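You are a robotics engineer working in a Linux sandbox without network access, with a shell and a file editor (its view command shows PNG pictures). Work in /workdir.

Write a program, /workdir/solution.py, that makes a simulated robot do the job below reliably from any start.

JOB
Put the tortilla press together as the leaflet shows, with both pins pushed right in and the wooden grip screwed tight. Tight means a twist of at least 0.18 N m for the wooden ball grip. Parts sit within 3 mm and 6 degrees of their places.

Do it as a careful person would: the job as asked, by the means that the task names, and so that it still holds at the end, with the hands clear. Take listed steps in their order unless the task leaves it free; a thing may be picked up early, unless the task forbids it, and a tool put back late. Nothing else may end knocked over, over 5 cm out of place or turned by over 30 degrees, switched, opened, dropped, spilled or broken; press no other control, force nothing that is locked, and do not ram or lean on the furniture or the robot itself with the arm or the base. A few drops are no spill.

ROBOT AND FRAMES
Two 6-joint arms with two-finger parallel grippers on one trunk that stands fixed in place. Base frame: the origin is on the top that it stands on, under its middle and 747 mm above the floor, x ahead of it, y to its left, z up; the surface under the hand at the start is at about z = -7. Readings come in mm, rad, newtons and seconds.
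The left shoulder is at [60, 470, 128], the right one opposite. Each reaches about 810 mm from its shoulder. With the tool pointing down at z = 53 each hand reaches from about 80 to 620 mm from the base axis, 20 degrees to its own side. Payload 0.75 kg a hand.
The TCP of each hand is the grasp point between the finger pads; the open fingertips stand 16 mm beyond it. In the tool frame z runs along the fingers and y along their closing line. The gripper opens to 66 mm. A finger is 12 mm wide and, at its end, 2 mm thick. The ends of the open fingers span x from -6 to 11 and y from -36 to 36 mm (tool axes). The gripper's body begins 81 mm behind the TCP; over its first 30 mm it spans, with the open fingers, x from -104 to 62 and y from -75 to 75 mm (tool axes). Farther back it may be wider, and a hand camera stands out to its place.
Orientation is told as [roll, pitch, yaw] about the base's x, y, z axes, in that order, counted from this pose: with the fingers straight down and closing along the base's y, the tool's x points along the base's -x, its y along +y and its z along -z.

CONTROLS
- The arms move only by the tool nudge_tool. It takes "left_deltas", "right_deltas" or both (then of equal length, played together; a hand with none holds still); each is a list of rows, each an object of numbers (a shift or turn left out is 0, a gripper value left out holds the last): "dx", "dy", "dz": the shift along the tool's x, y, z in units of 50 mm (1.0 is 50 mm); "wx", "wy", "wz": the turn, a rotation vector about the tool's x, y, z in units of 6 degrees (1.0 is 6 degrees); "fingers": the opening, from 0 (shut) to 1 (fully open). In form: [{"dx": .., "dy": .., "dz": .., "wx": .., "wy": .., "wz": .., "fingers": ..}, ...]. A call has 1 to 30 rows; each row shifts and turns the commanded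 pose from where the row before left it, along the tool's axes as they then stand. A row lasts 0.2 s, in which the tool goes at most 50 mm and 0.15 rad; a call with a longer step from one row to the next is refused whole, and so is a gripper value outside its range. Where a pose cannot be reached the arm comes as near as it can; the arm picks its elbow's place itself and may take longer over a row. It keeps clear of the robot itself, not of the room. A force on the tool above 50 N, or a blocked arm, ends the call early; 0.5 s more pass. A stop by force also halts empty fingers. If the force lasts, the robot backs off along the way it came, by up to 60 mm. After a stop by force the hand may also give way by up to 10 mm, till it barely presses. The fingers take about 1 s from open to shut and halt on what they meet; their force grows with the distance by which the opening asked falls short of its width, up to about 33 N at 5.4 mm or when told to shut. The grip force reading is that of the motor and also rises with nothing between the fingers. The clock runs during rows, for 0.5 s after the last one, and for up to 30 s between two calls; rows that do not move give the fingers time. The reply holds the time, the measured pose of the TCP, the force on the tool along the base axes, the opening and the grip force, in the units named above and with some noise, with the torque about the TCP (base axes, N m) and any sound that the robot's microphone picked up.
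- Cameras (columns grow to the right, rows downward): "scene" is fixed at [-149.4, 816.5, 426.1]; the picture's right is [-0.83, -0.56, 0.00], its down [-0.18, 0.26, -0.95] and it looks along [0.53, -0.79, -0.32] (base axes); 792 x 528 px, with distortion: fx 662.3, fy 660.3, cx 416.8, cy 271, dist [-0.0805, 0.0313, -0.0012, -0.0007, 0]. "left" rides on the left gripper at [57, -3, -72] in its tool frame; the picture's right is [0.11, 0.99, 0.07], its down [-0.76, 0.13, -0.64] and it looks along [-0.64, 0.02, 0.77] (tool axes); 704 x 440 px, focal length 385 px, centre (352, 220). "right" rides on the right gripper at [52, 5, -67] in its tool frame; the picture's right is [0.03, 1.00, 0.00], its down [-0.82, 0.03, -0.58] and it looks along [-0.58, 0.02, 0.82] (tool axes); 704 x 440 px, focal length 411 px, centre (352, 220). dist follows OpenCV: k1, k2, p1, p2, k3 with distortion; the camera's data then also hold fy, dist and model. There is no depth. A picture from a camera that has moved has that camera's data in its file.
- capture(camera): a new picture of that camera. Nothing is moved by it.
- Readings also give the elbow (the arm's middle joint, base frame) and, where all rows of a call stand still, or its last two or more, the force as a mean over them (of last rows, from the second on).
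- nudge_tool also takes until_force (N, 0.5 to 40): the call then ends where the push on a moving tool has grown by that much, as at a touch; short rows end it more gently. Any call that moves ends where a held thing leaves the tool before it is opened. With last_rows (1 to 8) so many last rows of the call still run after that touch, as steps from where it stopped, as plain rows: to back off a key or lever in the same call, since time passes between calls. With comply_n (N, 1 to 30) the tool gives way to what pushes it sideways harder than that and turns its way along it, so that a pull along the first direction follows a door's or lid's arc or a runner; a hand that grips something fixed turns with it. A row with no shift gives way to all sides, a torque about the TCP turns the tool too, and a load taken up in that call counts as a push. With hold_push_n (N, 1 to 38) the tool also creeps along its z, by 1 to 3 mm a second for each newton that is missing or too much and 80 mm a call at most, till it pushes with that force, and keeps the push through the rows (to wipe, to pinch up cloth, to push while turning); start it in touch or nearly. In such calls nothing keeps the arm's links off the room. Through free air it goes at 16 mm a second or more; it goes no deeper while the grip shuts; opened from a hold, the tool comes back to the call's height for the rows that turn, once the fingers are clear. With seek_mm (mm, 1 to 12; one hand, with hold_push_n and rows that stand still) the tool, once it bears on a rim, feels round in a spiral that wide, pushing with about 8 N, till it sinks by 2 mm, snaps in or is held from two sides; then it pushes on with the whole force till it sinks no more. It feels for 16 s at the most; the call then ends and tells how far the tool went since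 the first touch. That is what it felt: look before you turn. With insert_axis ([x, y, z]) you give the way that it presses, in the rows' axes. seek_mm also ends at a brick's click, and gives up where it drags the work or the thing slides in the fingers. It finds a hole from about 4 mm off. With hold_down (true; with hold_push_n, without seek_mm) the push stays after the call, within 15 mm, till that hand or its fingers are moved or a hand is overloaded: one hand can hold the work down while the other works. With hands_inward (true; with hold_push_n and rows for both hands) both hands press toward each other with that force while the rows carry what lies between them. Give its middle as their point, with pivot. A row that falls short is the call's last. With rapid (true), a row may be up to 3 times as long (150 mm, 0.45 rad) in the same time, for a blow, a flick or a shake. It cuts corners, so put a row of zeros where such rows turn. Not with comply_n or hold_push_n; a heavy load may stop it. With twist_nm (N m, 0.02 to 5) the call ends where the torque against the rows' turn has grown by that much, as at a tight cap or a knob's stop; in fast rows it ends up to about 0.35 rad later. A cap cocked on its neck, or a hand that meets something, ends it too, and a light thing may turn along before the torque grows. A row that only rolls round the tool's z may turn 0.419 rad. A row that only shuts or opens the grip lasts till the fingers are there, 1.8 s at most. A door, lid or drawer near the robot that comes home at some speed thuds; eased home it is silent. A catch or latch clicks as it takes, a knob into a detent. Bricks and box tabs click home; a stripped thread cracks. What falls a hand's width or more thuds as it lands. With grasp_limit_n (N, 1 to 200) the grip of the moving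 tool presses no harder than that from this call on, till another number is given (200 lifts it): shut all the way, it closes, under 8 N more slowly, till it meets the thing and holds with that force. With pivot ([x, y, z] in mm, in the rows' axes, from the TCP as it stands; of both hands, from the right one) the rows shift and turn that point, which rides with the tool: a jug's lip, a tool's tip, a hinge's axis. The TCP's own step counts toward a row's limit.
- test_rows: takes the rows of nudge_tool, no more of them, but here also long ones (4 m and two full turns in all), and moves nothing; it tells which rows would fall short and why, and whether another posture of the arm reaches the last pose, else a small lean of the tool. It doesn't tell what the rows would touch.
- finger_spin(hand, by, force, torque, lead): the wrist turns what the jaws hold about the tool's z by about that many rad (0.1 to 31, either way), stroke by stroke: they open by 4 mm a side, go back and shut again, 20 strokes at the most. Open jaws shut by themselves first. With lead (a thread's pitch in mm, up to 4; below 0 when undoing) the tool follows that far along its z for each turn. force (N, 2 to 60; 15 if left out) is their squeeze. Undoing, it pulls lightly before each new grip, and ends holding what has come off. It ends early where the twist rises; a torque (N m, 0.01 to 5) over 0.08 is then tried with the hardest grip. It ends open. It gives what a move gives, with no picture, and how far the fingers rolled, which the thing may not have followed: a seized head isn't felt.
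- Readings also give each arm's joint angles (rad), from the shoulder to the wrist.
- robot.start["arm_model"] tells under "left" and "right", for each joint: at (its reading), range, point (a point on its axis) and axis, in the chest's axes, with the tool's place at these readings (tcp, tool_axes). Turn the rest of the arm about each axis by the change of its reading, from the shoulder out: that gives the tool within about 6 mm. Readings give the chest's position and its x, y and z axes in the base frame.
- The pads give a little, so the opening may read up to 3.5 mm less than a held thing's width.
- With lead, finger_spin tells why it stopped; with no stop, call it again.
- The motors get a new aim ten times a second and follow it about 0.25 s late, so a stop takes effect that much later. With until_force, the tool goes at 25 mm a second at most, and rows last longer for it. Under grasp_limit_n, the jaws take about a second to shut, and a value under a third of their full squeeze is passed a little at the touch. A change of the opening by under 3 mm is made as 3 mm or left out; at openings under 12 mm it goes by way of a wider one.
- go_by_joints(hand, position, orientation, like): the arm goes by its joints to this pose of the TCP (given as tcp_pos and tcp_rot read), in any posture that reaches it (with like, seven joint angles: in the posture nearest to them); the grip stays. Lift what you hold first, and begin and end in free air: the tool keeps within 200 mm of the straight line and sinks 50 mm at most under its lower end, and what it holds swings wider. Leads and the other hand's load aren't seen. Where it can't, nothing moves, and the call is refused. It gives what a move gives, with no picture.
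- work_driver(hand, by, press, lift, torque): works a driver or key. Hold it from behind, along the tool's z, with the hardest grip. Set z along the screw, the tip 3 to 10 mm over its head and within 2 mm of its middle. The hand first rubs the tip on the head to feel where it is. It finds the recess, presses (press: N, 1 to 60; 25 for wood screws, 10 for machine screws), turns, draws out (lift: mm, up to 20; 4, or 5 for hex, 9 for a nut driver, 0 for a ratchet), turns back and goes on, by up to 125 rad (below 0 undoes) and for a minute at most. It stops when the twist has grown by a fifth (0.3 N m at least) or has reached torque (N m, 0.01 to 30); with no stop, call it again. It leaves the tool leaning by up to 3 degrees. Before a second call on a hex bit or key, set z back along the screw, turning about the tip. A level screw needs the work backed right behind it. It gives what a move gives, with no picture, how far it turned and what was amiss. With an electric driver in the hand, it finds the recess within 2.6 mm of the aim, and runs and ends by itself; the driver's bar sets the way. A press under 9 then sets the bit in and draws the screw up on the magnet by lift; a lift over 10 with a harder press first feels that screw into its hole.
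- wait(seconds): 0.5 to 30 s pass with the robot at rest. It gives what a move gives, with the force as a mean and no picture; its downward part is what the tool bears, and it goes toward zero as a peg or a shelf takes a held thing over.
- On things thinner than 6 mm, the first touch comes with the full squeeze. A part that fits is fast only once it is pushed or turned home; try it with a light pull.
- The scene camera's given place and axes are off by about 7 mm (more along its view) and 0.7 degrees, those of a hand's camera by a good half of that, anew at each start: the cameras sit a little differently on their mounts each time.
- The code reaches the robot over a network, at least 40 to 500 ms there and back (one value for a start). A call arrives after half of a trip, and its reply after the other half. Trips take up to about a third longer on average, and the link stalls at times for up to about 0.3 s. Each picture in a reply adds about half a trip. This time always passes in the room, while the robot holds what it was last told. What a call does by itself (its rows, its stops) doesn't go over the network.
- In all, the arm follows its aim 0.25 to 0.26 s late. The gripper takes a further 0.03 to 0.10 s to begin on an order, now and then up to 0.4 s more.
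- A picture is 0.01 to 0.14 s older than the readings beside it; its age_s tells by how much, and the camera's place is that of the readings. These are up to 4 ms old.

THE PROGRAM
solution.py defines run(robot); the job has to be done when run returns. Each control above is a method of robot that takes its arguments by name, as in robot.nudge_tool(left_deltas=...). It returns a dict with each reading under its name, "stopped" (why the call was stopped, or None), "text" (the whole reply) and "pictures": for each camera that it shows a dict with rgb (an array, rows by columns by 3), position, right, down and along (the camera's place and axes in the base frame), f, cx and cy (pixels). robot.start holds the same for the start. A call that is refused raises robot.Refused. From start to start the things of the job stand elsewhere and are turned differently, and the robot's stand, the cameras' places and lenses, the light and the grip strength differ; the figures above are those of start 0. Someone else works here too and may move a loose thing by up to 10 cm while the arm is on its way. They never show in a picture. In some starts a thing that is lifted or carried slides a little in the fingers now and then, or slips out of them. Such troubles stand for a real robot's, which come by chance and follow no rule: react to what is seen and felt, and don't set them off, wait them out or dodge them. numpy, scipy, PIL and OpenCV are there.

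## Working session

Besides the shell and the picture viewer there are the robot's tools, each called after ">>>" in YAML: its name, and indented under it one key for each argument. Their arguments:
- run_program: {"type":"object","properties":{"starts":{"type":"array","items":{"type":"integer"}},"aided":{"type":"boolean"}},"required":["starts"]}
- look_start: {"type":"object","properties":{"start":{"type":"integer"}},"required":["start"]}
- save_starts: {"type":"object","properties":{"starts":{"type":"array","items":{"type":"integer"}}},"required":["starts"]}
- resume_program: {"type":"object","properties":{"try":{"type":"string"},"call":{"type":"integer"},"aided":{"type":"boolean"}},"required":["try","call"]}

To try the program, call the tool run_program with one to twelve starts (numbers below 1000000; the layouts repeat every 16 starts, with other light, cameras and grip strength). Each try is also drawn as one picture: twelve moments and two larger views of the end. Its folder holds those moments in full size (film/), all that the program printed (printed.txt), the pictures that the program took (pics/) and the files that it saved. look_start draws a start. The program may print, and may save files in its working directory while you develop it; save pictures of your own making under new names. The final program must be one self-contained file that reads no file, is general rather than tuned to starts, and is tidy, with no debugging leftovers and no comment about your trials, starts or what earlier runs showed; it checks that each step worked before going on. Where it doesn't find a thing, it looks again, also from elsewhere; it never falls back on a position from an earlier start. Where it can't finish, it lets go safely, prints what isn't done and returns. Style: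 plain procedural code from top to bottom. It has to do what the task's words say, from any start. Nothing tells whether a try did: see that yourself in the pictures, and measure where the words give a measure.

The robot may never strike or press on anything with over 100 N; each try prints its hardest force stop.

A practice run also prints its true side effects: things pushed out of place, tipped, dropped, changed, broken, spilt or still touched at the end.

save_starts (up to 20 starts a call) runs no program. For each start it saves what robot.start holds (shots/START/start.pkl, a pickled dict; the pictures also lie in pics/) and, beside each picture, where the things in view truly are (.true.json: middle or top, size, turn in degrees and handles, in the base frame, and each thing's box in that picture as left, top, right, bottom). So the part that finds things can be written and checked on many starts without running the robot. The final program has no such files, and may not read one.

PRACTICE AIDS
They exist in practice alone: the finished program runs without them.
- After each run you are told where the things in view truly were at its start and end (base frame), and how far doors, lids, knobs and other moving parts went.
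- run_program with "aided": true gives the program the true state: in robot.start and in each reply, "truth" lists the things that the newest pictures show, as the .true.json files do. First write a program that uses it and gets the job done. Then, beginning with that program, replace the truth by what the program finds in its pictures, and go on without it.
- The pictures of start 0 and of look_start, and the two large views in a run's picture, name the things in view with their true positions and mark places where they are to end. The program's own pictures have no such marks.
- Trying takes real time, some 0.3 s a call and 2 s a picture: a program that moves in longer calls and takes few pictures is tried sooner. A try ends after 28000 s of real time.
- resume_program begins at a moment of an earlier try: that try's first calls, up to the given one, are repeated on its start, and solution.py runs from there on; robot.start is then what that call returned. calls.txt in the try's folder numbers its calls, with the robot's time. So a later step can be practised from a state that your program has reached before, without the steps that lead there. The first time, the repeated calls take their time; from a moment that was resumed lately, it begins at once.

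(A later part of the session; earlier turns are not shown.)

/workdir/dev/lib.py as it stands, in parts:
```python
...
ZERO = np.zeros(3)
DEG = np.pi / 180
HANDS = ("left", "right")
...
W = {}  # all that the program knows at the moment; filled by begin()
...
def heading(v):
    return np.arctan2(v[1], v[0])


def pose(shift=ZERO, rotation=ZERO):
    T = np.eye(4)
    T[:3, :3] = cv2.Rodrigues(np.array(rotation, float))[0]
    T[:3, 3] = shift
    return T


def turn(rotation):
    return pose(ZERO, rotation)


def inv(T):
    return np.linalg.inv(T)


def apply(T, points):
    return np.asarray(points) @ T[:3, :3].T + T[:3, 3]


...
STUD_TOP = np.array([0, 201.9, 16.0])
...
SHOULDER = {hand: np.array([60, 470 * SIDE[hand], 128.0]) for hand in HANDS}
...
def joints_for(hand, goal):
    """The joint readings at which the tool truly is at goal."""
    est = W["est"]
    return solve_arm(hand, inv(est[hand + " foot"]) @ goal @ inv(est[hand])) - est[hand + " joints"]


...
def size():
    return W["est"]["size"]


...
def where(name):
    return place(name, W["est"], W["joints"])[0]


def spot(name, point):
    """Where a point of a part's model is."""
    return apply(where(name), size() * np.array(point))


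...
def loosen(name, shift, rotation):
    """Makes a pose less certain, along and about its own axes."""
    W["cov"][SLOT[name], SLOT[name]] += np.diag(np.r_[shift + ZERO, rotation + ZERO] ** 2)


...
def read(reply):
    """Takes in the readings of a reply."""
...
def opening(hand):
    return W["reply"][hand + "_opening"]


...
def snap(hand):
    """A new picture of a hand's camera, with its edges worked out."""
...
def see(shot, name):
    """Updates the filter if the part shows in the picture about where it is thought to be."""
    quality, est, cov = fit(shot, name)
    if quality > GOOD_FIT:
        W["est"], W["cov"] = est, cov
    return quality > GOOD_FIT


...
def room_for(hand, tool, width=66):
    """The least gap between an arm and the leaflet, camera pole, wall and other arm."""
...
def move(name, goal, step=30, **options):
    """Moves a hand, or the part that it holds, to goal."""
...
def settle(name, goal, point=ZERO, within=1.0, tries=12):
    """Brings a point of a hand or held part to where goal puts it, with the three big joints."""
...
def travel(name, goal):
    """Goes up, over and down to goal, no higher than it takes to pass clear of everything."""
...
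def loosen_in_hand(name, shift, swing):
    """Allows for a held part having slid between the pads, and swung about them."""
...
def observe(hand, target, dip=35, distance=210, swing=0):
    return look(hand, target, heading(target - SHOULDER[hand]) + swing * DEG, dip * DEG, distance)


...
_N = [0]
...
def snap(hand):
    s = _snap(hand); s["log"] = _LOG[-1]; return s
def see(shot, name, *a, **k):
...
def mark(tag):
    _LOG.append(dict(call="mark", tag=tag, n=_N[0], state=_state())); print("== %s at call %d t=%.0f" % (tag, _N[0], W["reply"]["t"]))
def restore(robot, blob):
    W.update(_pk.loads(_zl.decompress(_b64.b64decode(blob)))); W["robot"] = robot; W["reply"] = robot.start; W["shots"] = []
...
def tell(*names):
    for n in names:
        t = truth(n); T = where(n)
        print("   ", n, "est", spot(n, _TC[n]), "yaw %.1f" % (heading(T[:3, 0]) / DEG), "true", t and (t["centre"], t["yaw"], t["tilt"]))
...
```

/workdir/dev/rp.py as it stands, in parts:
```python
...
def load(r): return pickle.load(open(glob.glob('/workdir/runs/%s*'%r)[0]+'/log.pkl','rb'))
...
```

```bash
cd /workdir; cat dev/p4_steps.py
```

```text
# ---------------------------------------------------------------- looking for a part

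OWNER = {"base": "right", "plate": "left", "lever": "right", "grip": "left",
         "first pin": "right", "second pin": "right"}
# Wide views for the left hand, mirrored for the right: x, y, bearing and dip in degrees.
WIDE_VIEWS = ((320, 370, -30, 70), (330, 210, -62, 70), (310, 25, -70, 55))
MORE_VIEWS = ((420, 150, -35, 55), (190, 140, -95, 65), (200, 300, -70, 80), (430, 330, -10, 60),
              (330, 510, 10, 70))


def wide_look(hand, x, y, bearing, dip):
    return look(hand, np.array([x, y * SIDE[hand], 0]), bearing * SIDE[hand] * DEG, dip * DEG, 355)


def glimpse(name, shots):
    """Notes roughly where a part lies, without trusting so small a likeness any further."""
    est, cov = dict(W["est"]), W["cov"].copy()
    if not search(name, shots):
        return False
    T, W["est"], W["cov"] = where(name), est, cov
    assume(name, T, 10, 0.05)
    return True


def survey():
    """Looks over the whole table with both hands, and learns how their cameras sit."""
    shots = {}
    for hand in HANDS:
        shots[hand] = [wide_look(hand, *view) for view in WIDE_VIEWS]
        for shot in shots[hand]:
            see(shot, hand)
        learn_colours(hand, shots[hand])
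        park(hand)
    find_board(shots["left"] + shots["right"])
    search("base", shots["right"]) or search("base", shots["left"])
    for name in PARTS[1:]:
        glimpse(name, shots[OWNER[name]])
    for hand in HANDS[::-1]:
        locate("base", hand)
    find_board(shots["left"] + shots["right"])


def look_around(name, hand):
    """Takes wide views, first with this hand and then with the other, until the part shows."""
    for eye in (hand, OTHER[hand]):
        if not any(hand_of(part) == eye for part in PARTS):
            park(OTHER[eye])
            for views in (WIDE_VIEWS, MORE_VIEWS):
                if glimpse(name, [wide_look(eye, *view) for view in views]):
                    return
    raise Unfinished(f"the {name} is nowhere to be seen")


def locate(name, hand):
    """Measures a part's pose from two sides, and follows it if it isn't where it was."""
    found = name in W["est"]
    for attempt in range(5):
        if not found:
            look_around(name, hand)
        park(OTHER[hand])
        target = middle(name)
        bearing = heading(target - SHOULDER[hand]) + (0, 0, 0.3, -0.3, 0.5)[attempt]
        distance = 240 if COLOUR[name] == "not green" else 195
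        shots = [look(hand, target, bearing + SIDE[hand] * swing * DEG, dip * DEG, distance)
                 for swing, dip in ((-35, 42), (35, 58))]
        if name == "base":
            loosen(name, (2, 2, 0), 0.02 * Z)
            if all([see(shot, name) for shot in shots]):
                return
        found = search(name, shots)
        if found and length(middle(name) - target) < 45:
            if all(fit(shot, name)[0] > GOOD_FIT for shot in shots):
                return
    raise Unfinished(f"the {name} can't be made out")


# ---------------------------------------------------------------- taking and laying down

WIDTH = {"base": 2 * EAR_FACE, "plate": 11.2, "lever": 13.2, "grip": 31.4,
         "first pin": 17.4, "second pin": 17.4}


def grasp(point, yaw, pitch, roll=0):
    """The tool's pose in a part's axes: from above, leaning back by pitch from the heading yaw."""
    return (pose(size() * np.array(point), yaw * DEG * Z) @ turn(roll * DEG * X)
            @ turn((180 - pitch) * DEG * Y) @ pose(-PAD))


def strain(hand, tool, width, posts):
    """Zero for a pose that the arm takes with ease, and the more the tighter it gets."""
    return (30 * max(0, 0.15 - joint_margin(hand, tool, raised(tool, 40)))
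            + 0.2 * max(0, 12 - room_for(hand, tool, width))
            + 0.4 * max(0, 3 - gap_to(posts, *arm_balls(hand, tool, width))))


def holding(hand, name):
    return -4.5 < opening(hand) - size() * WIDTH[name] < 2.5


def take(name, hand, grasps, ends):
    """Picks a part up. Of the (cost, grasp) pairs it uses one that also reaches one of the ends."""
    width = size() * WIDTH[name] + 20
    for _ in range(4):
        locate(name, hand)
        posts = obstacles(name)
        hold = min(grasps, key=lambda g: g[0] + strain(hand, where(name) @ g[1], width, posts)
                   + min(strain(hand, end @ g[1], width, posts[:0]) for end in ends))[1]
        if reach_for(name, hand, hold, width):
            move(hand, raised(where(hand), 30), 10)
            if holding(hand, name):
                see(snap(hand), name)
                return
        let_go(name, hand)
    raise Unfinished(f"the {name} can't be picked up")


def reach_for(name, hand, hold, width):
    """Closes the fingers on a part. False if it has been moved or isn't between them."""
    travel(hand, raised(where(name) @ hold, 45))
    if not see(snap(hand), name):
        return False
    fingers(hand, width)
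    for height, within in ((16, 2.5), (0, 1.3)):
        goal = raised(where(name) @ hold, height)
        move(hand, goal, 8)
        settle(hand, goal, PAD, within, 5)
    before = inv(where(hand)) @ where(name)
    fingers(hand, 0)
    if not holding(hand, name):
        return False
    pad, across = apply(before @ hold, PAD), (before @ hold)[:3, 1]
    squared = pose(pad * [1, 0, 1], np.cross(across, Y)) @ pose(-pad) @ before
    assume(name, squared, 0, 0, hand)
    loosen_in_hand(name, 1.5, 0.04)
    return True


def loosen_in_hand(name, shift, swing):
    """Allows for a held part having slid between the pads, and swung about them."""
    T = inv(W["est"][name]) @ pose(PAD)
    R = T[:3, :3]
    root = (np.block([[R, np.cross(T[:3, 3], R.T).T], [0 * R, R]])
            * [shift, shift / 3, shift, swing / 2, swing, swing / 3])
    W["cov"][SLOT[name], SLOT[name]] += root @ root.T


def let_go(name, hand):
    fingers(hand, max(opening(hand), size() * WIDTH[name] + 13))
    if hand_of(name):
        attach(name, None)
        loosen(name, 2, SLANT[name] + 0.03 * Z)
    move(hand, raised(where(hand), 45), 12)


def watch(name, shift=0.4, swing=0.015, both=False):
    """Measures the held part and the base, with its hand's camera or with both."""
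    hand = hand_of(name)
    loosen_in_hand(name, shift, swing)
    loosen("base", (shift, shift, 0), swing / 3 * Z)
    shots = [snap(eye) for eye in ((OTHER[hand], hand) if both else (hand,))]
    return all([any([see(shot, part) for shot in shots]) for part in (name, "base")])


def observe(hand, target, dip=35, distance=210, swing=0):
    return look(hand, target, heading(target - SHOULDER[hand]) + swing * DEG, dip * DEG, distance)


HINGE = {"plate": LOW_HINGE, "lever": TALL_HINGE, "first pin": LOW_HINGE, "second pin": TALL_HINGE}
EYE = {"plate": KNUCKLE, "lever": ZERO}


def seat(name):
    """The pose that the plate or lever has in the press."""
    return where("base") @ pose(size() * (HINGE[name] - EYE[name]))


def eye_miss(name):
    return apply(inv(seat(name)), spot(name, EYE[name])) - size() * EYE[name]


def lower_between_ears(name):
    """Lowers the held plate or lever till it lies in the press. False if it doesn't get there."""
    hand, eye, over = hand_of(name), size() * EYE[name], 17.5 * size() + 2.5
    travel(name, raised(seat(name), over + 10))
    observe(OTHER[hand], spot("base", HINGE[name]))
    watch(name, 2, 0.05, True)
    for attempt in range(6):
        move(name, raised(seat(name), over), 6)
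        settle(name, raised(seat(name), over), eye, (0.5, 1.2, 1.8))
        settle(name, raised(seat(name), 9), eye, (0.5, 1.2, 4), 2)
        print('in', eye_miss(name))
        watch(name, 0.6, 0.04, True)
        print('seen', eye_miss(name))
        if eye_miss(name)[2] < 14 and abs(eye_miss(name)[0]) < 2:
            move(name, raised(seat(name), 4), 3)
            settle(name, raised(seat(name), 1.5), eye, (1.5, 0.7, 1.5), 8)
            print('down', eye_miss(name), W['reply'][hand + '_ft_force'])
            return True
    return False


def lay(name):
    hand = OWNER[name]
    point, toward_eye = ((0, 6, 16), 90) if name == "plate" else ((0, 108, -0.5), -90)
    grasps = [(abs(pitch) / 30 + (yaw != toward_eye), grasp(point, yaw, pitch))
              for yaw in (90, -90) for pitch in (0, 15, 30, -15, -30)]
    take(name, hand, grasps, [seat(name)])
    mark(name + ' held')
    lower_between_ears(name)
    let_go(name, hand)
    for eye in (OTHER[hand], hand):
        shot = snap(eye)
        see(shot, name)
        see(shot, "base")
    attach(name, "base")
    print('laid', eye_miss(name), rotation_of(inv(seat(name)) @ where(name)) / DEG)


# ---------------------------------------------------------------- making room and reach

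STUD = TALL_HINGE + STUD_TOP


def in_base_axes(states, points):
    """The points' level coordinates in the axes of a base at each of the states (x, y, yaw)."""
    turned = ((points[:, 0] - states[:, :1] + 1j * (points[:, 1] - states[:, 1:2]))
              * np.exp(-1j * states[:, 2:])) / size()
    return turned.real, turned.imag


def crowding(states, posts):
    """By how many mm a base at each of the states is too near to other parts or the board's edge."""
    x, y = in_base_axes(states, posts)
    gap = np.minimum(np.hypot(x, y) - 81, np.hypot(x, abs(y) - 92) - 30).min(1, initial=99)
    on_board = abs(apply(inv(W["board"]), states * [1, 1, 0])[:, :2]) + 90 * size() - W["board size"]
    return (8 - gap).clip(0) + on_board.clip(0).sum(1)


def awkwardness(states, posts, whole):
    """By how many mm reach and room fall short, for the plate alone or for the whole job."""
    needs = [("left", ZERO, 570)]
    if whole:
        needs = [("left", STUD, 540), ("right", ZERO, 570), ("right", LOW_HINGE + 33 * X, 600)]
    short = 0
    for hand, point, reach in needs:
        x, y = in_base_axes(states, SHOULDER[hand][None])
        short += (size() * np.hypot(x - point[0], y - point[1])[:, 0] - reach).clip(0)
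    if whole:
        x, y = in_base_axes(states, posts[posts[:, 2] > ground() + 12])
        short += np.minimum(112 - abs(x), 28 - abs(y - LOW_HINGE[1])).max(1, initial=0)
        short += (abs(wrap(states[:, 2] + 80 * DEG)) / DEG - 30).clip(0) * 2
    return short


def base_state():
    T = where("base")
    return np.array([*T[:2, 3], heading(T[:3, 0])])


def slide_path(start, change):
    """States along a slide that shifts early and turns late."""
    t = np.linspace(0, 1, 9)[1:, None]
    return start + change * np.c_[np.minimum(1, 1.6 * t), np.minimum(1, 1.6 * t), t ** 1.5]


def plan_slide(whole):
    """The change of the base's state that suits the work best; None if it is well where it is."""
    start = base_state()
    posts = part_points(name for name in PARTS[1:] if not W["parent"].get(name))[::2]
    if awkwardness(start[None], posts, whole)[0] < 10:
        return None
    changes = np.mgrid[-160:161:10, -200:201:10, -180:180:10].reshape(3, -1).T * [1, 1, DEG]
    changes = changes[(abs(wrap(start[2] + changes[:, 2] + 80 * DEG)) < 0.7) if whole
                      else changes[:, 2] == 0]
    cost = (awkwardness(start + changes, posts, whole) + crowding(start + changes, posts)
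            + 0.05 * np.linalg.norm(changes * [1, 1, 80], axis=1))
    best = min(np.argsort(cost)[:300],
               key=lambda i: cost[i] + 0.5 * crowding(slide_path(start, changes[i]), posts).max())
    return changes[best] if abs(changes[best]).max() > 0 else None


def slide_base(change):
    """Takes the base by a pair of its ears and slides it over the board."""
    states = slide_path(base_state(), change)
    path = [where("base")] + [pose((x, y, ground() + 1), yaw * Z) for x, y, yaw in states]
    posts, plans = obstacles("base", "plate"), []
    for hand in HANDS:
        for hinge in (TALL_HINGE, LOW_HINGE):
            for yaw, pitch in ((yaw, pitch) for yaw in (90, -90) for pitch in (0, 20, -20)):
                hold = grasp(hinge + Z, yaw, pitch)
                rolls = [joints_for(hand, T @ hold)[5] for T in path]
                cost = max(strain(hand, T @ hold, 66, posts) for T in path) + abs(pitch) / 40
                plans.append((cost + 9 * (abs(np.diff(rolls)).max() > 2) + (hinge is LOW_HINGE), hand, hold))
    cost, hand, hold = min(plans, key=lambda plan: plan[0])
    print('slide', base_state() / [1, 1, DEG], change / [1, 1, DEG], hand, cost)
    park(OTHER[hand])
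    height = ground()
    if reach_for("base", hand, hold, 66):
        for T in path[1:] + path[-1:]:
            move("base", T, 8)
            print(base_state() / [1, 1, DEG], where('base')[2, 3] - height, W['reply'][hand + '_ft_force'], opening(hand))
            if not holding(hand, "base"):
                break
    x, y, yaw = base_state()
    assume("base", pose((x, y, height), yaw * Z), (5, 5, 1), SLANT["base"] + 0.05 * Z)
    let_go("base", hand)
    locate("base", hand)
    locate("base", OTHER[hand])


def make_room(whole):
    for _ in range(4):
        change = plan_slide(whole)
        if change is None:
            return
        slide_base(change)


# ---------------------------------------------------------------- the pins

def pin_pose(name, out, roll=0):
    """A pin on its hinge's axis, that far short of being right in."""
    return where("base") @ pose(size() * (HINGE[name] + (EAR_FACE + PIN_SHOULDER) * X) + out * X,
                                np.pi * Z) @ turn(roll * DEG * X)


def tip_miss(name):
    """Where the pin's tip is from its place, in the base's axes."""
    return apply(inv(pin_pose(name, 0) @ pose(size() * PIN_TIP, np.pi * Z)), spot(name, PIN_TIP))


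def push_in(name):
    """Guides the held pin through its hinge. False if it doesn't get through."""
    hand, free, tip = hand_of(name), size() * (PIN_TIP[0] - PIN_SHOULDER), size() * PIN_TIP
    roll = min((0, 15, -15, 30, -30), key=lambda roll: abs(roll) / 40 + strain(
        hand, tool_for(name, pin_pose(name, 0, roll)), 17, obstacles(*PARTS)))
    travel(name, raised(pin_pose(name, free + 14, roll), 3))
    watch(name, 1.5, 0.04)
    for attempt in range(5):
        move(name, pin_pose(name, free + 7, roll), 5)
        settle(name, pin_pose(name, free + 5, roll), tip, (3, 1.5, 1.5), 5)
        watch(name)
        settle(name, pin_pose(name, free + 2.5, roll), tip, (2, 0.8, 0.8))
        out, stalls = tip_miss(name)[0], 0
        print(_N[0], 'aimed', tip_miss(name), roll)
        while stalls < 2:
            step = min(out + 2, 6 if out > free - 18 else 10)
            move(name, pin_pose(name, out - step, roll), 3)
            watch(name, 0.8, 0.03)
            before, out = out, tip_miss(name)[0]
            print('  ', tip_miss(name), where('base')[:3, :3].T @ W['reply'][hand + '_ft_force'])
            stalls = stalls + 1 if before - out < 0.3 * step else 0
            if out < 0.8 or (stalls and out < 2):
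                return True
    return False


def set_pin(name):
    hand = OWNER[name]
    grasps = [(abs(pitch - 20) / 15, grasp((-1, 0, 0), 0, pitch)) for pitch in (12, 20, 28)]
    take(name, hand, grasps, [pin_pose(name, 0, roll) for roll in (0, 25, -25)])
    mark(name + ' held')
    if not push_in(name):
        raise Unfinished(f"the {name} doesn't go in")
    let_go(name, hand)
    assume(name, inv(where("base")) @ pin_pose(name, 0), (1, 0.4, 0.4), 0.01, "base")


# ---------------------------------------------------------------- the grip

def screw_grip():
    name, hand = "grip", "left"
    grasps = [(0, pose(25.5 * size() * Z, yaw * DEG * Z) @ turn(np.pi * Y) @ pose(-PAD * Z)) for yaw in range(0, 360, 30)]
    take(name, hand, grasps, [where("base") @ pose(size() * STUD)])
    mark('grip held')


def run(robot):
    begin(robot)
    survey()
    mark('surveyed')
    make_room(False)
    lay("plate")
    mark('plate')
    make_room(True)
    mark('room')
    set_pin("first pin")
    mark('first pin')
    lay("lever")
    mark('lever')
    set_pin("second pin")
    mark('second pin')
    screw_grip()
```

```bash
cd /workdir; cat dev/p2_find.py; cat dev/wrap.py; cat dev/build.py; cat dev/rp.py; ls runs; ls runs/014_start18
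```

```text
# ---------------------------------------------------------------- finding the parts

GREEN = np.array([-0.7, -0.3])
CELL = 2.5
GRID = np.dstack(np.meshgrid(np.arange(70, 640, CELL), np.arange(-620, 660, CELL), 0, indexing="ij"))
COLOUR = {"base": "not green", "plate": "not green", "lever": "not green", "grip": "wood",
          "first pin": "red", "second pin": "red"}
MIDDLE = {"base": 18 * Z, "plate": 5 * Z, "lever": 105 * Y, "grip": 23 * Z,
          "first pin": ZERO, "second pin": ZERO}
# How a part may rest: its roll, and the height of its middle over the board.
RESTS = {"base": [(0, 18)], "plate": [(0, 5)], "lever": [(0, 13)], "first pin": [(0, 10)],
         "second pin": [(0, 10)], "grip": [(0, 21), (np.pi, 10), (75 * DEG, 14)]}
SLANT = {"base": 0.002, "plate": 0.02, "lever": 0.04, "grip": (0.1, 0.1, 0),
         "first pin": (0, 0.2, 0), "second pin": (0, 0.2, 0)}


def ground():
    return where("base")[2, 3] if "base" in W["est"] else 4.0


def middle(name):
    return spot(name, MIDDLE[name])


def learn_colours(hand, shots):
    """Notes how grey and the board's green look to this camera."""
    tints = np.vstack([shot["tint"][(shot["free"] > 0) & (shot["rgb"][..., 1] > 50)][::20]
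                       for shot in shots])
    greenness = (tints @ GREEN).clip(-0.25, 0.6)
    divide = np.percentile(greenness, (10, 95)).mean()
    for _ in range(6):
        grey = greenness < divide
        divide = 0.55 * np.median(greenness[grey]) + 0.45 * np.median(greenness[~grey])
    W["colours"][hand] = np.median(tints[grey], 0), divide


def coloured(shot, colour):
    grey, divide = W["colours"][shot["hand"]]
    red, blue = np.moveaxis(shot["tint"] - grey, 2, 0)
    if colour == "red":
        return (red > 0.4) & (red - blue > 0.35)
    if colour == "wood":
        return (red > 0.12) & (red - blue > 0.3) & (blue < -0.5 * red)
    return (shot["tint"] @ GREEN > divide) == (colour == "green")


def from_above(shot, image, height):
    """The image as it would lie on a level plane; zero where the camera doesn't see well."""
    camera = place(shot["hand"] + " camera", W["est"], shot["joints"])[0]
    near = np.linalg.norm(GRID - camera[:3, 3], axis=2) < 1.8 * camera[2, 3] + 30
    return sample(np.float32(image) * shot["free"], project(shot, camera, GRID + height * Z)) * near


def find_board(shots):
    """The green board's middle, with x toward the leaflet, and its half width and length."""
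    votes = sum(from_above(shot, coloured(shot, "green") - 0.4, ground()) for shot in shots)
    green = cv2.morphologyEx(np.uint8(votes > 0), cv2.MORPH_OPEN, np.ones((9, 9), np.uint8))
    if green.sum() < 5000:
        raise Unfinished("the green board isn't in sight")
    centre, sides, angle = cv2.minAreaRect(np.float32(GRID[green > 0][:, :2]))
    across = np.arctan(np.tan((angle + 90 * (sides[0] > sides[1])) * DEG))
    W["board"], W["board size"] = pose((*centre, 0), across * Z), np.sort(sides) / 2


def footprint(name, T, points):
    """Which of the points lie straight below the part when it has that pose."""
    below, eye = points.reshape(-1, 3) * [1, 1, 0] - 200 * Z, T[:3, 3] + 1e5 * Z
    covered = hidden(SHAPES[name]["hulls"], apply(inv(T), eye) / size(), apply(inv(T), below) / size())
    return covered.reshape(points.shape[:-1])


def resting(name, at, yaw, roll, height):
    return (pose((*at[:2], ground() + height * size()), yaw * Z) @ turn(roll * X)
            @ pose(-size() * MIDDLE[name]))


def outline_matches(shot, name):
    """Places and turns at which the part's colour and outline show, each with its score."""
    height = ground() + RESTS[name][0][1]
    solid = from_above(shot, coloured(shot, "not green") - 0.5, height)
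    colour = cv2.GaussianBlur(from_above(shot, coloured(shot, COLOUR[name]), height), (0, 0), 2)
    allowed = (colour > 0.35) & (apply(inv(W["board"]), GRID)[..., 0] < W["board size"][0] + 12)
    if not allowed.any():
        return []
    half = 54
    cells = CELL * np.dstack(np.mgrid[-half:half + 1, -half:half + 1, 0:1])
    template = np.float32(footprint(name, resting(name, ZERO, 0, *RESTS[name][0]), cells))
    template = cv2.GaussianBlur(template, (0, 0), 1) - cv2.GaussianBlur(template, (0, 0), 5)
    template /= template.clip(0).sum()
    yaws = [0] if name == "grip" else range(0, 360, 5)
    scores = np.array([cv2.filter2D(solid, -1, cv2.warpAffine(
        template, cv2.getRotationMatrix2D((half, half), yaw, 1), template.shape)) for yaw in yaws])
    scores = (scores + colour * (COLOUR[name] != "not green")) * allowed
    peaks = (scores > 0.3) & (scores == maximum_filter(scores, (7, 17, 17), mode="wrap"))
    return [(scores[k, i, j], GRID[i, j], yaws[k] * DEG, shot) for k, i, j in np.argwhere(peaks)]


def pick_pose(name, guesses, shots):
    """Tries each guess of a pose, first on its own picture. Keeps the one that the pictures bear out."""
    start = W["est"], W["cov"]
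    best = 0, *start
    for guess, own in guesses:
        W["est"], W["cov"] = dict(start[0]), start[1].copy()
        up = abs(guess[2, :3])
        assume(name, guess, 30 - 25 * up, SLANT[name] + 0.2 * up)
        proof = 0
        for shot in [own] + [shot for shot in shots if shot is not own]:
            quality, est, cov = fit(shot, name, 9 if shot is own else 40)
            if quality > GOOD_FIT:
                W["est"], W["cov"] = est, cov
                proof += (quality - 0.8 * GOOD_FIT) * np.sqrt(len(in_sight(shot, name, est)[0]))
            elif shot is own:
                break
        if proof > best[0]:
            best = proof, W["est"], W["cov"]
    proof, W["est"], W["cov"] = best
    return proof > 0


def search(name, shots):
    """Looks for a part anywhere in these pictures."""
    taken = [middle(other) for other in PINS if name in PINS and other != name and other in W["est"]]
    matches = [match for shot in shots for match in outline_matches(shot, name)
               if all(length((match[1] - other)[:2]) > 14 for other in taken)]
    guesses = []
    for _, at, yaw, shot in sorted(matches, key=lambda match: -match[0])[:2 if name == "grip" else 6]:
        for roll, height in RESTS[name]:
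            turns = 8 if 0 < roll < 3 else 2 if name in ("base", "lever") else 1
            guesses += [(resting(name, at, yaw + 2 * np.pi * i / turns, roll, height), shot)
                        for i in range(turns)]
    return pick_pose(name, guesses, shots)


# ================================================================ development wrapper
import pickle as _pk, copy as _cp, traceback as _tb, time as _tm, base64 as _b64, zlib as _zl
np.set_printoptions(precision=1, suppress=True, linewidth=200)
_LOG = []
_N = [0]
def _state():
    return _cp.deepcopy({k: v for k, v in W.items() if k not in ("robot", "reply", "shots")})
class _Spy:
    def __init__(s, r): s.r = r; s.start = r.start; s.Refused = r.Refused; s.truth = r.start.get("truth")
    def __getattr__(s, name):
        def call(**kw):
            r = getattr(s.r, name)(**kw); _N[0] += 1
            d = {k: v for k, v in r.items() if k != "pictures"}
            d.update(call=name, kw=kw, n=_N[0])
            if r.get("truth"): s.truth = r["truth"]
            if name == "capture":
                p = dict(r["pictures"][kw["camera"]]); p["rgb"] = cv2.imencode(".jpg", p["rgb"], [cv2.IMWRITE_JPEG_QUALITY, 98, cv2.IMWRITE_JPEG_SAMPLING_FACTOR, cv2.IMWRITE_JPEG_SAMPLING_FACTOR_444])[1]
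                d.update(picture=p, state=_state(), reply={k: v for k, v in W["reply"].items() if k != "pictures"}, fits=[])
            else:
                ex = [l for l in r["text"].split("\n") if not l.startswith(("left_", "right_", "chest", "t:")) and "allow a turn" not in l and "mean" not in l and not l.startswith("stops so far")]
                if ex: print("  [%d] %s" % (_N[0], " | ".join(ex)[:400]))
            _LOG.append(d); return r
        return call
_snap, _see = snap, see
def snap(hand):
    s = _snap(hand); s["log"] = _LOG[-1]; return s
def see(shot, name, *a, **k):
    before = _state(); res = []; global fit; f0 = fit
    def f1(*a, **k): res.append(f0(*a, **k)); return res[-1]
    fit = f1
    try: ok = _see(shot, name, *a, **k)
    finally: fit = f0
    shot["log"]["fits"].append(dict(name=name, q=res[-1][0], ok=ok, before=before, est=_cp.deepcopy(res[-1][1]), parent=dict(W["parent"])))
    if not ok: print("  [%d] not seen: %s %.2f" % (shot["log"]["n"], name, res[-1][0]))
    return ok
def mark(tag):
    _LOG.append(dict(call="mark", tag=tag, n=_N[0], state=_state())); print("== %s at call %d t=%.0f" % (tag, _N[0], W["reply"]["t"]))
def restore(robot, blob):
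    W.update(_pk.loads(_zl.decompress(_b64.b64decode(blob)))); W["robot"] = robot; W["reply"] = robot.start; W["shots"] = []
_TN = {"base": "tortilla press base", "plate": "press top plate", "lever": "press lever", "grip": "wooden ball grip", "first pin": "hinge pin", "second pin": "hinge pin"}
_TC = {"base": (0, 0, 31.2), "plate": (0, 13.5, 12.3), "lever": (0, 102.7, 3.7), "grip": (0, 0, 17.8), "first pin": (22.4, 0, 0), "second pin": (22.4, 0, 0)}
def truth(name):
    c = [t for t in (W["robot"].truth or []) if t["name"] == _TN[name]]
    if name in W["est"]: c.sort(key=lambda t: length(t["centre"] - spot(name, _TC[name])))
    return c[0] if c else None
def cheat(name):
    c = [t for t in W["robot"].start["truth"] if t["name"] == _TN[name]]
    if not c: return
    t = c[-1 if name == "second pin" else 0]
    T = pose(t["centre"], (t["yaw"] + (180 if name in PINS else 0)) * DEG * Z) @ turn((np.pi if name == "grip" and t["tilt"] > 90 else 0) * X) @ pose(-np.array(_TC[name]) * size())
    flat = name in ("base", "plate")
    assume(name, T, (8, 8, 5), (0.002, 0.002, 0.05) if flat else (0.05, 0.1, 0.05))
def tell(*names):
    for n in names:
        t = truth(n); T = where(n)
        print("   ", n, "est", spot(n, _TC[n]), "yaw %.1f" % (heading(T[:3, 0]) / DEG), "true", t and (t["centre"], t["yaw"], t["tilt"]))
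_run = globals().get("run")
def run(robot):
    spy = _Spy(robot); t0 = _tm.process_time()
    _LOG.append(dict(call="start", n=0, start={k: (v if k != "pictures" else {c: {a: b for a, b in p.items() if a != "rgb"} for c, p in v.items()}) for k, v in robot.start.items()}))
    try: (globals().get("trial") or _run)(spy)
    except Exception: print(_tb.format_exc()[-1500:])
    finally:
        mark("end"); print("cpu %.0f s" % (_tm.process_time() - t0)); _pk.dump(_LOG, open("log.pkl", "wb"))
# build.py [final | trial.py [run_dir mark]] -> solution.py
import sys,glob,pickle,base64,zlib
s='\n\n'.join(open(f).read() for f in sorted(glob.glob('/workdir/dev/p[0-9]_*.py')))
if sys.argv[1:]!=['final']:
    s+=open('/workdir/dev/wrap.py').read()
    open('/workdir/dev/lib.py','w').write(s)
    if len(sys.argv)>2:
        m=[d for d in pickle.load(open(glob.glob('/workdir/runs/'+sys.argv[2]+'*')[0]+'/log.pkl','rb')) if d['call']=='mark' and d['tag']==sys.argv[3]][-1]
        s+='\nBLOB=%r\n_N[0]=%d\n'%(base64.b64encode(zlib.compress(pickle.dumps(m['state']))),m['n']);print('resume at call',m['n'])
    if len(sys.argv)>1: s+=open(sys.argv[1]).read()
open('/workdir/solution.py','w').write(s);compile(s,'s','exec')
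import sys,glob,pickle;sys.path.insert(0,'/workdir/dev')
import lib
from lib import *
from lib import _snap,_see,_cp,_TC,_TN
def load(r): return pickle.load(open(glob.glob('/workdir/runs/%s*'%r)[0]+'/log.pkl','rb'))
class Fake:
    def __init__(s,d): s.d=d
    def capture(s,camera): return {'pictures':{camera:{**s.d['picture'],'rgb':cv2.imdecode(s.d['picture']['rgb'],1)}}}
def reshot(d,state=None):
    W.update(_cp.deepcopy(state or d['state']));W['reply']=d['reply'];W['robot']=Fake(d);W.setdefault('shots',[]);return _snap(d['kw']['camera'])
def overlay(shot,fits,z=1):
    im=cv2.resize(((shot['rgb'][:,:,::-1]/255.)**.6*255).astype(np.uint8),None,fx=z,fy=z,interpolation=cv2.INTER_CUBIC);P=[]
    for name,est,ok in fits:
        e=in_sight(shot,name,est)
        if len(e[0]):
            P=predict(shot,name,est,*e)[0]
            for u in P: cv2.circle(im,tuple((((u+.5)*z-.5)*8).round().astype(int).tolist()),8,((255,255,0) if name!='base' else (0,255,255)) if ok else (255,0,255),-1,cv2.LINE_AA,3)
    return np.ascontiguousarray(im[::-1,::-1]),((np.array([703,439])-np.median(P,0))*z if len(P) else np.array([352,220])*z)
def sheet(ims,cols,out='/tmp/m.png'):
    while len(ims)%cols: ims.append(ims[0]*0)
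    cv2.imwrite(out,np.vstack([np.hstack(ims[i:i+cols]) for i in range(0,len(ims),cols)]))
def label(im,t): cv2.putText(im,t,(3,14),0,.45,(0,0,0),3);cv2.putText(im,t,(3,14),0,.45,(255,255,255),1);return im
if __name__=='__main__':
    # rp.py zoom run:a-b run:n ...   zoom<=1 whole picture; >1 crop round the last fitted part
    z=float(sys.argv[1]);ims=[]
    for a in sys.argv[2:]:
        r,ns=a.split(':');L=load(r)
        for n in ns.split(','):
          n,_,xy=n.partition('@');lo,hi=int(n.split('-')[0]),int(n.split('-')[-1])
          for d in L:
            if d['call']=='capture' and lo<=d['n']<=hi:
                s=reshot(d)
                if d['fits']: W['parent']=d['fits'][-1]['parent']
                im,c=overlay(s,[(f['name'],f['est'],f['ok']) for f in d['fits']],max(z,1))
                if xy: c=np.array(list(map(float,xy.split('x'))))*z
                im=cv2.resize(im,None,fx=z,fy=z,interpolation=cv2.INTER_AREA) if z<=1 else cv2.getRectSubPix(im,(400,340),tuple(map(float,c)))
                ims.append(label(im,'%s:%d %s '%(r,d['n'],s['hand'][0])+' '.join('%s %.2f'%(f['name'][:3],f['q']) for f in d['fits'])))
    sheet(ims,min(len(ims),max(1,1450//ims[0].shape[1])))
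__all__=[k for k in globals() if not k.startswith('__')]
002_start1
003_start1
004_start0
005_start0
007_start0
008_start0
009_start0
010_start17
010_start18
010_start19
010_start20
010_start22
010_start23
010_start26
010_start27
010_start28
010_start30
010_start31
011_start18
012_start18
013_start18
014_start0
014_start18
015_start18
calls.txt
film
film.png
log.pkl
pics
printed.txt
solution.py
```

View /workdir/start0/pics/000_scene.png

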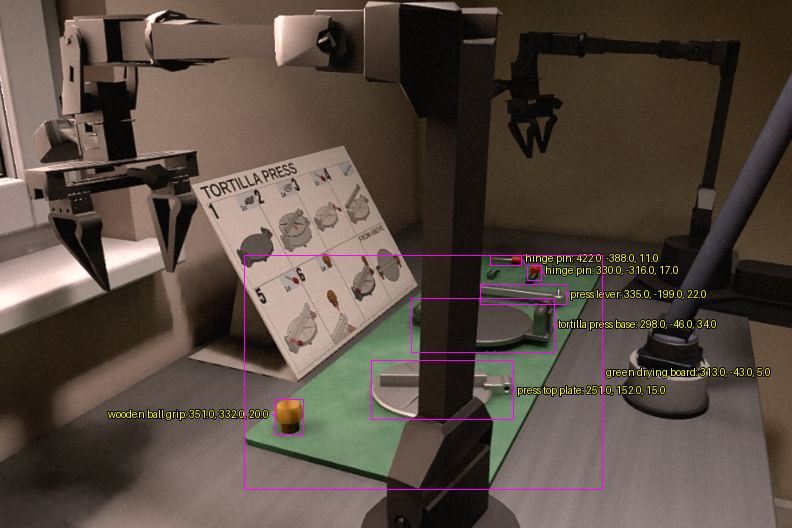

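```bash
cd /workdir; cat runs/014_start18/printed.txt | cut -c1-200 | tail -120; cat dev/lay.py; cat dev/calls.py
```

```text
== surveyed at call 23 t=60
== plate held at call 41 t=94
  [48] not seen: base 0.00
in [-1.3 -1.7  7.5]
seen [-0.3 -1.2  6.9]
down [ 0.6 -0.4  1.6] [-3.7, 6.3, -1.9]
laid [-0.1 -0.4  0. ] [-0.7  0.9 -0.7]
== plate at call 67 t=132
slide [ 263.9   41.2 -101.9] [10.  0. 10.] left 0.0
  [70] not seen: base 0.13
slide [ 263.3   40.9 -101.2] [ 0.  0. 10.] right 0.0
slide [263.4  38.9 -99. ] [ 0.  0. 10.] left 0.0
slide [ 262.4   40.4 -100.7] [ 0. 10. 10.] right 0.0
== room at call 137 t=290
== first pin held at call 153 t=326
162 aimed [46.4  0.6 -0.3] 0
   [46.2  1.1 -3. ] [10.4 -3.4 -0. ]
   [45.8  1.5 -3. ] [ 9.2 -1.6  0.6]
175 aimed [45.9  0.   0.6] 0
   [46.1 -1.9 -5.4] [ 9.2 -3.8  0.9]
   [45.8 -1.3 -3.7] [11.8 -3.7  0.5]
186 aimed [47.6  0.6 -0.8] 0
   [41.8 -0.   1.4] [ 7.1 -3.5  0.3]
   [37.1  0.   1.1] [ 9.6 -3.8  1.5]
   [32.2 -0.2  1.1] [10.9 -4.   1.8]
   [23.5 -0.5  1.2] [10.  -5.1  1.8]
   [14.8 -0.1  1.3] [11.9 -4.8  2.7]
   [3.8 0.2 0.9] [13.2 -4.8  2.8]
   [0.4 0.1 2.4] [16.5 -5.7  4. ]
== first pin at call 202 t=391
== lever held at call 216 t=422
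in [-0.5  0.  10.1]
seen [-1.2  0.2 10.5]
down [-0.3  0.   2. ] [0.8, 1.8, -0.7]
laid [ 0.2 -0.3  0.1] [0.2 1.6 0.7]
== lever at call 248 t=464
== second pin held at call 264 t=502
273 aimed [47.8 -0.2 -0.4] 0
   [42.3 -0.1  1.1] [ 8.2 -0.7 -0. ]
   [36.1 -0.   1. ] [8.4 0.2 1.2]
   [29.5 -0.2  0.8] [8.8 1.1 0.8]
   [23.8 -0.5  0.5] [ 8.3 -0.1  0.5]
   [14.3 -0.4  1.4] [7.5 0.6 0.5]
   [ 3.3 -0.1  0.3] [ 8.5  0.7 -0. ]
   [0.8 0.1 2.2] [10.5 -0.7  1.8]
   [0.9 0.  2.6] [17.2 -1.3  4.4]
== second pin at call 291 t=542
== grip held at call 305 t=569
== end at call 305 t=569
cpu 39 s
import json,glob,numpy as np,cv2
def things(s):
    out={}
    for f in glob.glob('/workdir/shots/%d/pics/*.true.json'%s):
        for t in json.load(open(f))['things']:
            if 'yaw' in t and 'leaf' not in t['name']: out[(t['name'],tuple(t['centre']))]=t
    return list(out.values())
if __name__=='__main__':
  ims=[]
  for s in range(16):
    im=np.full((230,400,3),255,np.uint8);k=.36
    P=lambda p:(int(200-p[1]*k),int(222-p[0]*k))
    for y in(470,-470): cv2.circle(im,P((60,y)),int(555*k),(200,200,255),1);cv2.circle(im,P((60,y)),4,(0,0,0),-1)
    for t in things(s):
        a=np.radians(t['yaw']);x=np.array([np.cos(a),np.sin(a)]);y=np.array([-x[1],x[0]]);c=np.array(t['centre'][:2]);sx,sy=t['size'][0]/2,t['size'][1]/2;n=t['name']
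        if 'base' in n: cv2.circle(im,P(c),int(sx*k),(0,0,0),1);cv2.line(im,P(c-y*sy),P(c+y*sy),(0,0,0),1);cv2.line(im,P(c+y*97),P(c+y*97+x*80),(0,0,255),1);cv2.line(im,P(c-y*97),P(c-y*97+x*80),(255,0,255),1);cv2.circle(im,P(c+y*105),3,(0,140,255),-1)
        elif 'plate' in n: cv2.circle(im,P(c-13*y),int(sx*k),(255,0,0),1);cv2.line(im,P(c-y*80),P(c+y*sy),(255,0,0),2)
        else: cv2.polylines(im,[np.array([P(c+i*sx*x+j*sy*y) for i,j in((1,1),(1,-1),(-1,-1),(-1,1))])],True,(0,160,0) if 'board' in n else (0,0,255) if 'pin' in n else (0,140,255) if 'grip' in n else (90,90,90),1)
    cv2.putText(im,str(s),(190,20),0,.6,(0,0,0),1);ims.append(im)
  cv2.imwrite('/tmp/m.png',np.vstack([np.hstack(ims[i:i+4]) for i in range(0,16,4)]))
from rp import *
L=load(sys.argv[1]);a,b=map(int,sys.argv[2].split('-'))
for d in L:
    if a<=d['n']<=b and d['call'] not in('mark','start'):
        if d['call']=='capture': print(d['n'],'pic',d['kw']['camera'],[(f['name'],round(f['q'],2)) for f in d['fits']]);continue
        h=d['kw'].get('hand') or ('left' if 'left_deltas' in d['kw'] else 'right');R=d['kw'].get(h+'_deltas',[])
        print(d['n'],h[0],len(R),'f' if any('fingers' in r for r in R) else '',np.array(d[h+'_tcp_pos']),np.array(d[h+'_ft_force']),d[h+'_opening'],d['stopped'] or '')
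```

View /workdir/runs/014_start18/film.png

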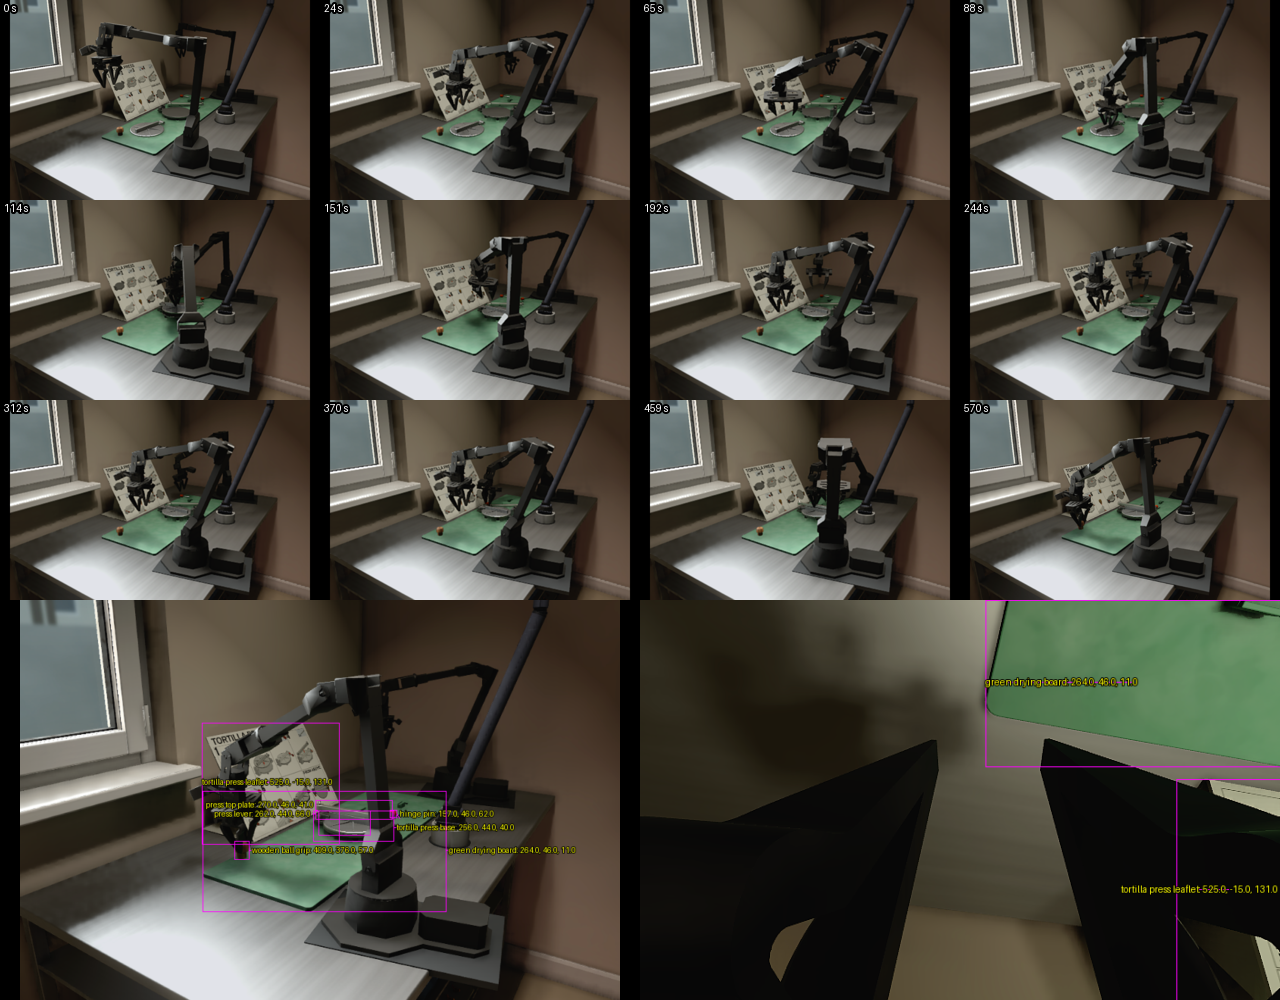

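```bash
cd /workdir; cat > dev/t_grip.py <<'EOF'

def neck_miss():
    return apply(inv(where("lever")), spot("grip", ZERO)) - size() * STUD_TOP
def on_stud(height):
    T = where("lever") @ pose(size() * STUD_TOP + height * Z)
    return T @ turn(heading((inv(T) @ where("grip"))[:3, 0]) * Z)
def wg():
    loosen_in_hand("grip", 0.6, 0.02)
    loosen("base", (0.3, 0.3, 0), 0.004 * Z)
    for eye in HANDS[::-1]:
        s = snap(eye)
        for p in ("base", "lever", "grip"): see(s, p)
    print(_N[0], 'miss', neck_miss(), 'tilt', (inv(where("lever")) @ where("grip"))[:2, 2] / DEG, 'inhand', W["est"]["grip"][:3, 3], W["est"]["grip"][:2, 2] / DEG, W["reply"]["left_ft_force"], opening("left"))
def trial(robot):
    restore(robot, BLOB)
    hand = "left"
    stud = spot("lever", STUD_TOP)
    tool = pose(stud + 60 * Z, heading(stud - SHOULDER[hand]) * Z) @ turn(np.pi * Y)
    print(joints_for(hand, tool) / DEG, [room_for(hand, tool @ turn(a * Z)) for a in np.arange(-3, 3.1, 1)])
    travel(hand, tool)
    observe("right", stud, 22, 190)
    wg()
    move("grip", on_stud(6), 5)
    settle("grip", on_stud(4), ZERO, (1, 1, 2))
    wg()
    settle("grip", on_stud(2), ZERO, (0.7, 0.7, 1.5))
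    wg()
    mark('over')
    for h in (-1, -4, -6):
        settle("grip", on_stud(h), ZERO, (0.8, 0.8, 1.5), 2)
        wg()
    mark('down')
    tell("grip", "lever", "base")
    r = read(robot.finger_spin(hand=hand, by=12, lead=0.8, torque=0.25))
    print(r["text"])
    wg()
    tell("grip", "lever", "base")
EOF
python3 dev/build.py dev/t_grip.py 014_start18 "grip held"
```

```text
resume at call 305
```

>>> resume_program:
  try: "014_start18"
  call: 305
  aided: true

```text
start 18: the program ran to its end; ended at 663 s after 28 calls; force stops 0; side effects: none; picture: runs/016_start18/film.png
truly, at the start (base frame, mm): tortilla press base middle [255.0, 41.0, 40.0], turned -100.0 degrees; press top plate middle [318.0, 270.0, 21.0], turned 157.0 degrees; hinge pin middle [173.0, -305.0, 17.0], turned 46.0 degrees; press lever middle [256.0, -132.0, 26.0], turned -62.0 degrees; hinge pin middle [313.0, -302.0, 17.0], turned -2.0 degrees; wooden ball grip middle [414.0, 377.0, 26.0], turned -169.0 degrees
truly, at the end (base frame, mm): tortilla press base middle [256.0, 44.0, 40.0], turned -98.0 degrees; press top plate middle [270.0, 46.0, 41.0], turned -100.0 degrees; hinge pin middle [157.0, 46.0, 62.0], turned -97.0 degrees; press lever middle [262.0, 44.0, 66.0], turned -97.0 degrees; hinge pin middle [353.0, 20.0, 37.0], turned -98.0 degrees; wooden ball grip middle [361.0, 31.0, 89.0], turned -154.0 degrees; green drying board middle [264.0, 46.0, 11.0], turned -101.0 degrees; tortilla press leaflet middle [525.0, -15.0, 131.0], turned -102.0 degrees
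[-54.1  39.4  47.4  -2.5  94.7   1.9] [np.float64(70.45769965914562), np.float64(57.79017206655058), np.float64(48.45538266974174), np.float64(67.35600959512814), np.float64(57.768073599068), np.float64(82.49827095435853), np.float64(81.8390368449875)]
312 miss [-1.   3.5 16.1] tilt [ 0.8 -1.2] inhand [-2.4  0.2 34.6] [ 0.1 -0.6] [-4.6, 8.3, -2.5] 30.6
317 miss [-0.6 -0.3  4.4] tilt [-0.2  0.4] inhand [-2.4  0.3 34.7] [ 0.1 -0.7] [1.0, -2.5, -0.6] 30.6
321 miss [0.  0.4 2.7] tilt [-0.3  0.2] inhand [-2.5  0.3 34.8] [ 0.1 -0.8] [0.5, 0.7, 1.4] 30.6
== over at call 321 t=593
325 miss [ 0.6  0.9 -0.4] tilt [-0.3  0.1] inhand [-2.5  0.4 34.8] [ 0.2 -1. ] [0.5, -0.7, 1.7] 30.6
328 miss [-0.4 -0.3 -5.1] tilt [0.1 0.4] inhand [-2.6  0.4 34.9] [ 0.2 -1.1] [0.5, -1.3, 2.4] 30.6
330 miss [-0.3 -0.3 -5.1] tilt [-0.2  0.6] inhand [-2.6  0.3 34.8] [ 0.4 -0.8] [0.5, -1.3, 2.4] 30.6
== down at call 330 t=599
    grip est [368.5  29.8  88.5] yaw -55.7 true ([362.0, 31.0, 92.0], 135.0, 2)
    lever est [268.2  42.6  62.9] yaw -97.1 true ([262.0, 44.0, 66.0], -97.0, 0)
    base est [262.7  42.5  36.4] yaw -97.7 true ([256.0, 44.0, 40.0], -98.0, 0)
  [331] fingers rolled: 5.061 | strokes: 5
t: 661.7
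left_tcp_pos: [360.0, 38.9, 95.0]
left_tcp_rot: [-0.033, -0.091, 2.672]
left_ft_force: [2.8, -3.2, -0.8]
left_mean force: [3.08, -4.61, -0.66]
left_ft_torque: [-0.04, -0.01, 0.08]
left_opening: 65.7
left_grip_force: 0.0
left_joint angles: [0.958, 0.731, 0.0, 0.897, 0.012, 1.607, -2.656]
left_elbow: [200.9, 269.9, 311.0]
right_tcp_pos: [288.9, -25.2, 130.4]
right_tcp_rot: [-0.04, -0.853, 0.845]
right_ft_force: [-1.0, -1.4, 1.2]
right_mean force: [-0.71, -1.43, 0.64]
right_ft_torque: [0.03, 0.01, -0.01]
right_opening: 65.7
right_grip_force: 0.0
right_joint angles: [1.222, 0.145, 0.0, 1.967, -0.979, 0.387, 1.201]
right_elbow: [95.2, -373.8, 416.0]
chest position: [0.0, -0.0, 127.9]
chest axes: [[1.0, 0.0, 0.0], [0.0, 1.0, 0.0], [0.0, 0.0, 1.0]]
fingers rolled: 5.061
strokes: 5
  [332] not seen: base 0.00
  [332] not seen: grip 0.09
  [333] not seen: grip 0.16
333 miss [ -4.   -7.4 -18.2] tilt [1.6 1.6] inhand [-2.6  0.3 34.9] [ 0.3 -0.8] [2.8, -3.2, -0.8] 65.7
    grip est [362.3  34.2  75.5] yaw 153.8 true ([361.0, 31.0, 89.0], -154.0, 0)
    lever est [268.2  42.6  63. ] yaw -97.0 true ([262.0, 44.0, 66.0], -97.0, 0)
    base est [262.6  42.4  36.4] yaw -97.5 true ([256.0, 44.0, 40.0], -98.0, 0)
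== end at call 333 t=662
cpu 2 s
```

```bash
cd /workdir; python3 dev/rp.py 2 016_start18:311-333; ls runs/016_start18; cat runs/016_start18/calls.txt | tail -8; python3 - <<'EOF'
import pickle
L=pickle.load(open('/workdir/runs/016_start18/log.pkl','rb'))
for d in L:
    if d['call']=='finger_spin': print({k:v for k,v in d.items() if k not in('text','truth') and not k.startswith(('left','right'))}); print([t for t in d.get('truth',[]) if 'grip' in t['name']])
EOF
```

```text
calls.txt
film
film.png
log.pkl
pics
printed.txt
solution.py
326 599.3 s nudge_tool
327 599.7 s capture
328 600.4 s capture
329 601.1 s capture
330 601.7 s capture
331 661.7 s finger_spin
332 662.1 s capture
333 662.9 s capture
{'stopped': None, 't': 661.7, 'chest position': [0.0, -0.0, 127.9], 'chest axes': [[1.0, 0.0, 0.0], [0.0, 1.0, 0.0], [0.0, 0.0, 1.0]], 'fingers rolled': 5.061, 'strokes': 5, 'call': 'finger_spin', 'kw': {'hand': 'left', 'by': 12, 'lead': 0.8, 'torque': 0.25}, 'n': 331}
[{'name': 'wooden ball grip', 'centre': [361.0, 31.0, 89.0], 'size': [32.0, 32.0, 36.0], 'yaw': -154.0, 'tilt': 0, 'foot_top_z': [71.0, 107.0]}]
```

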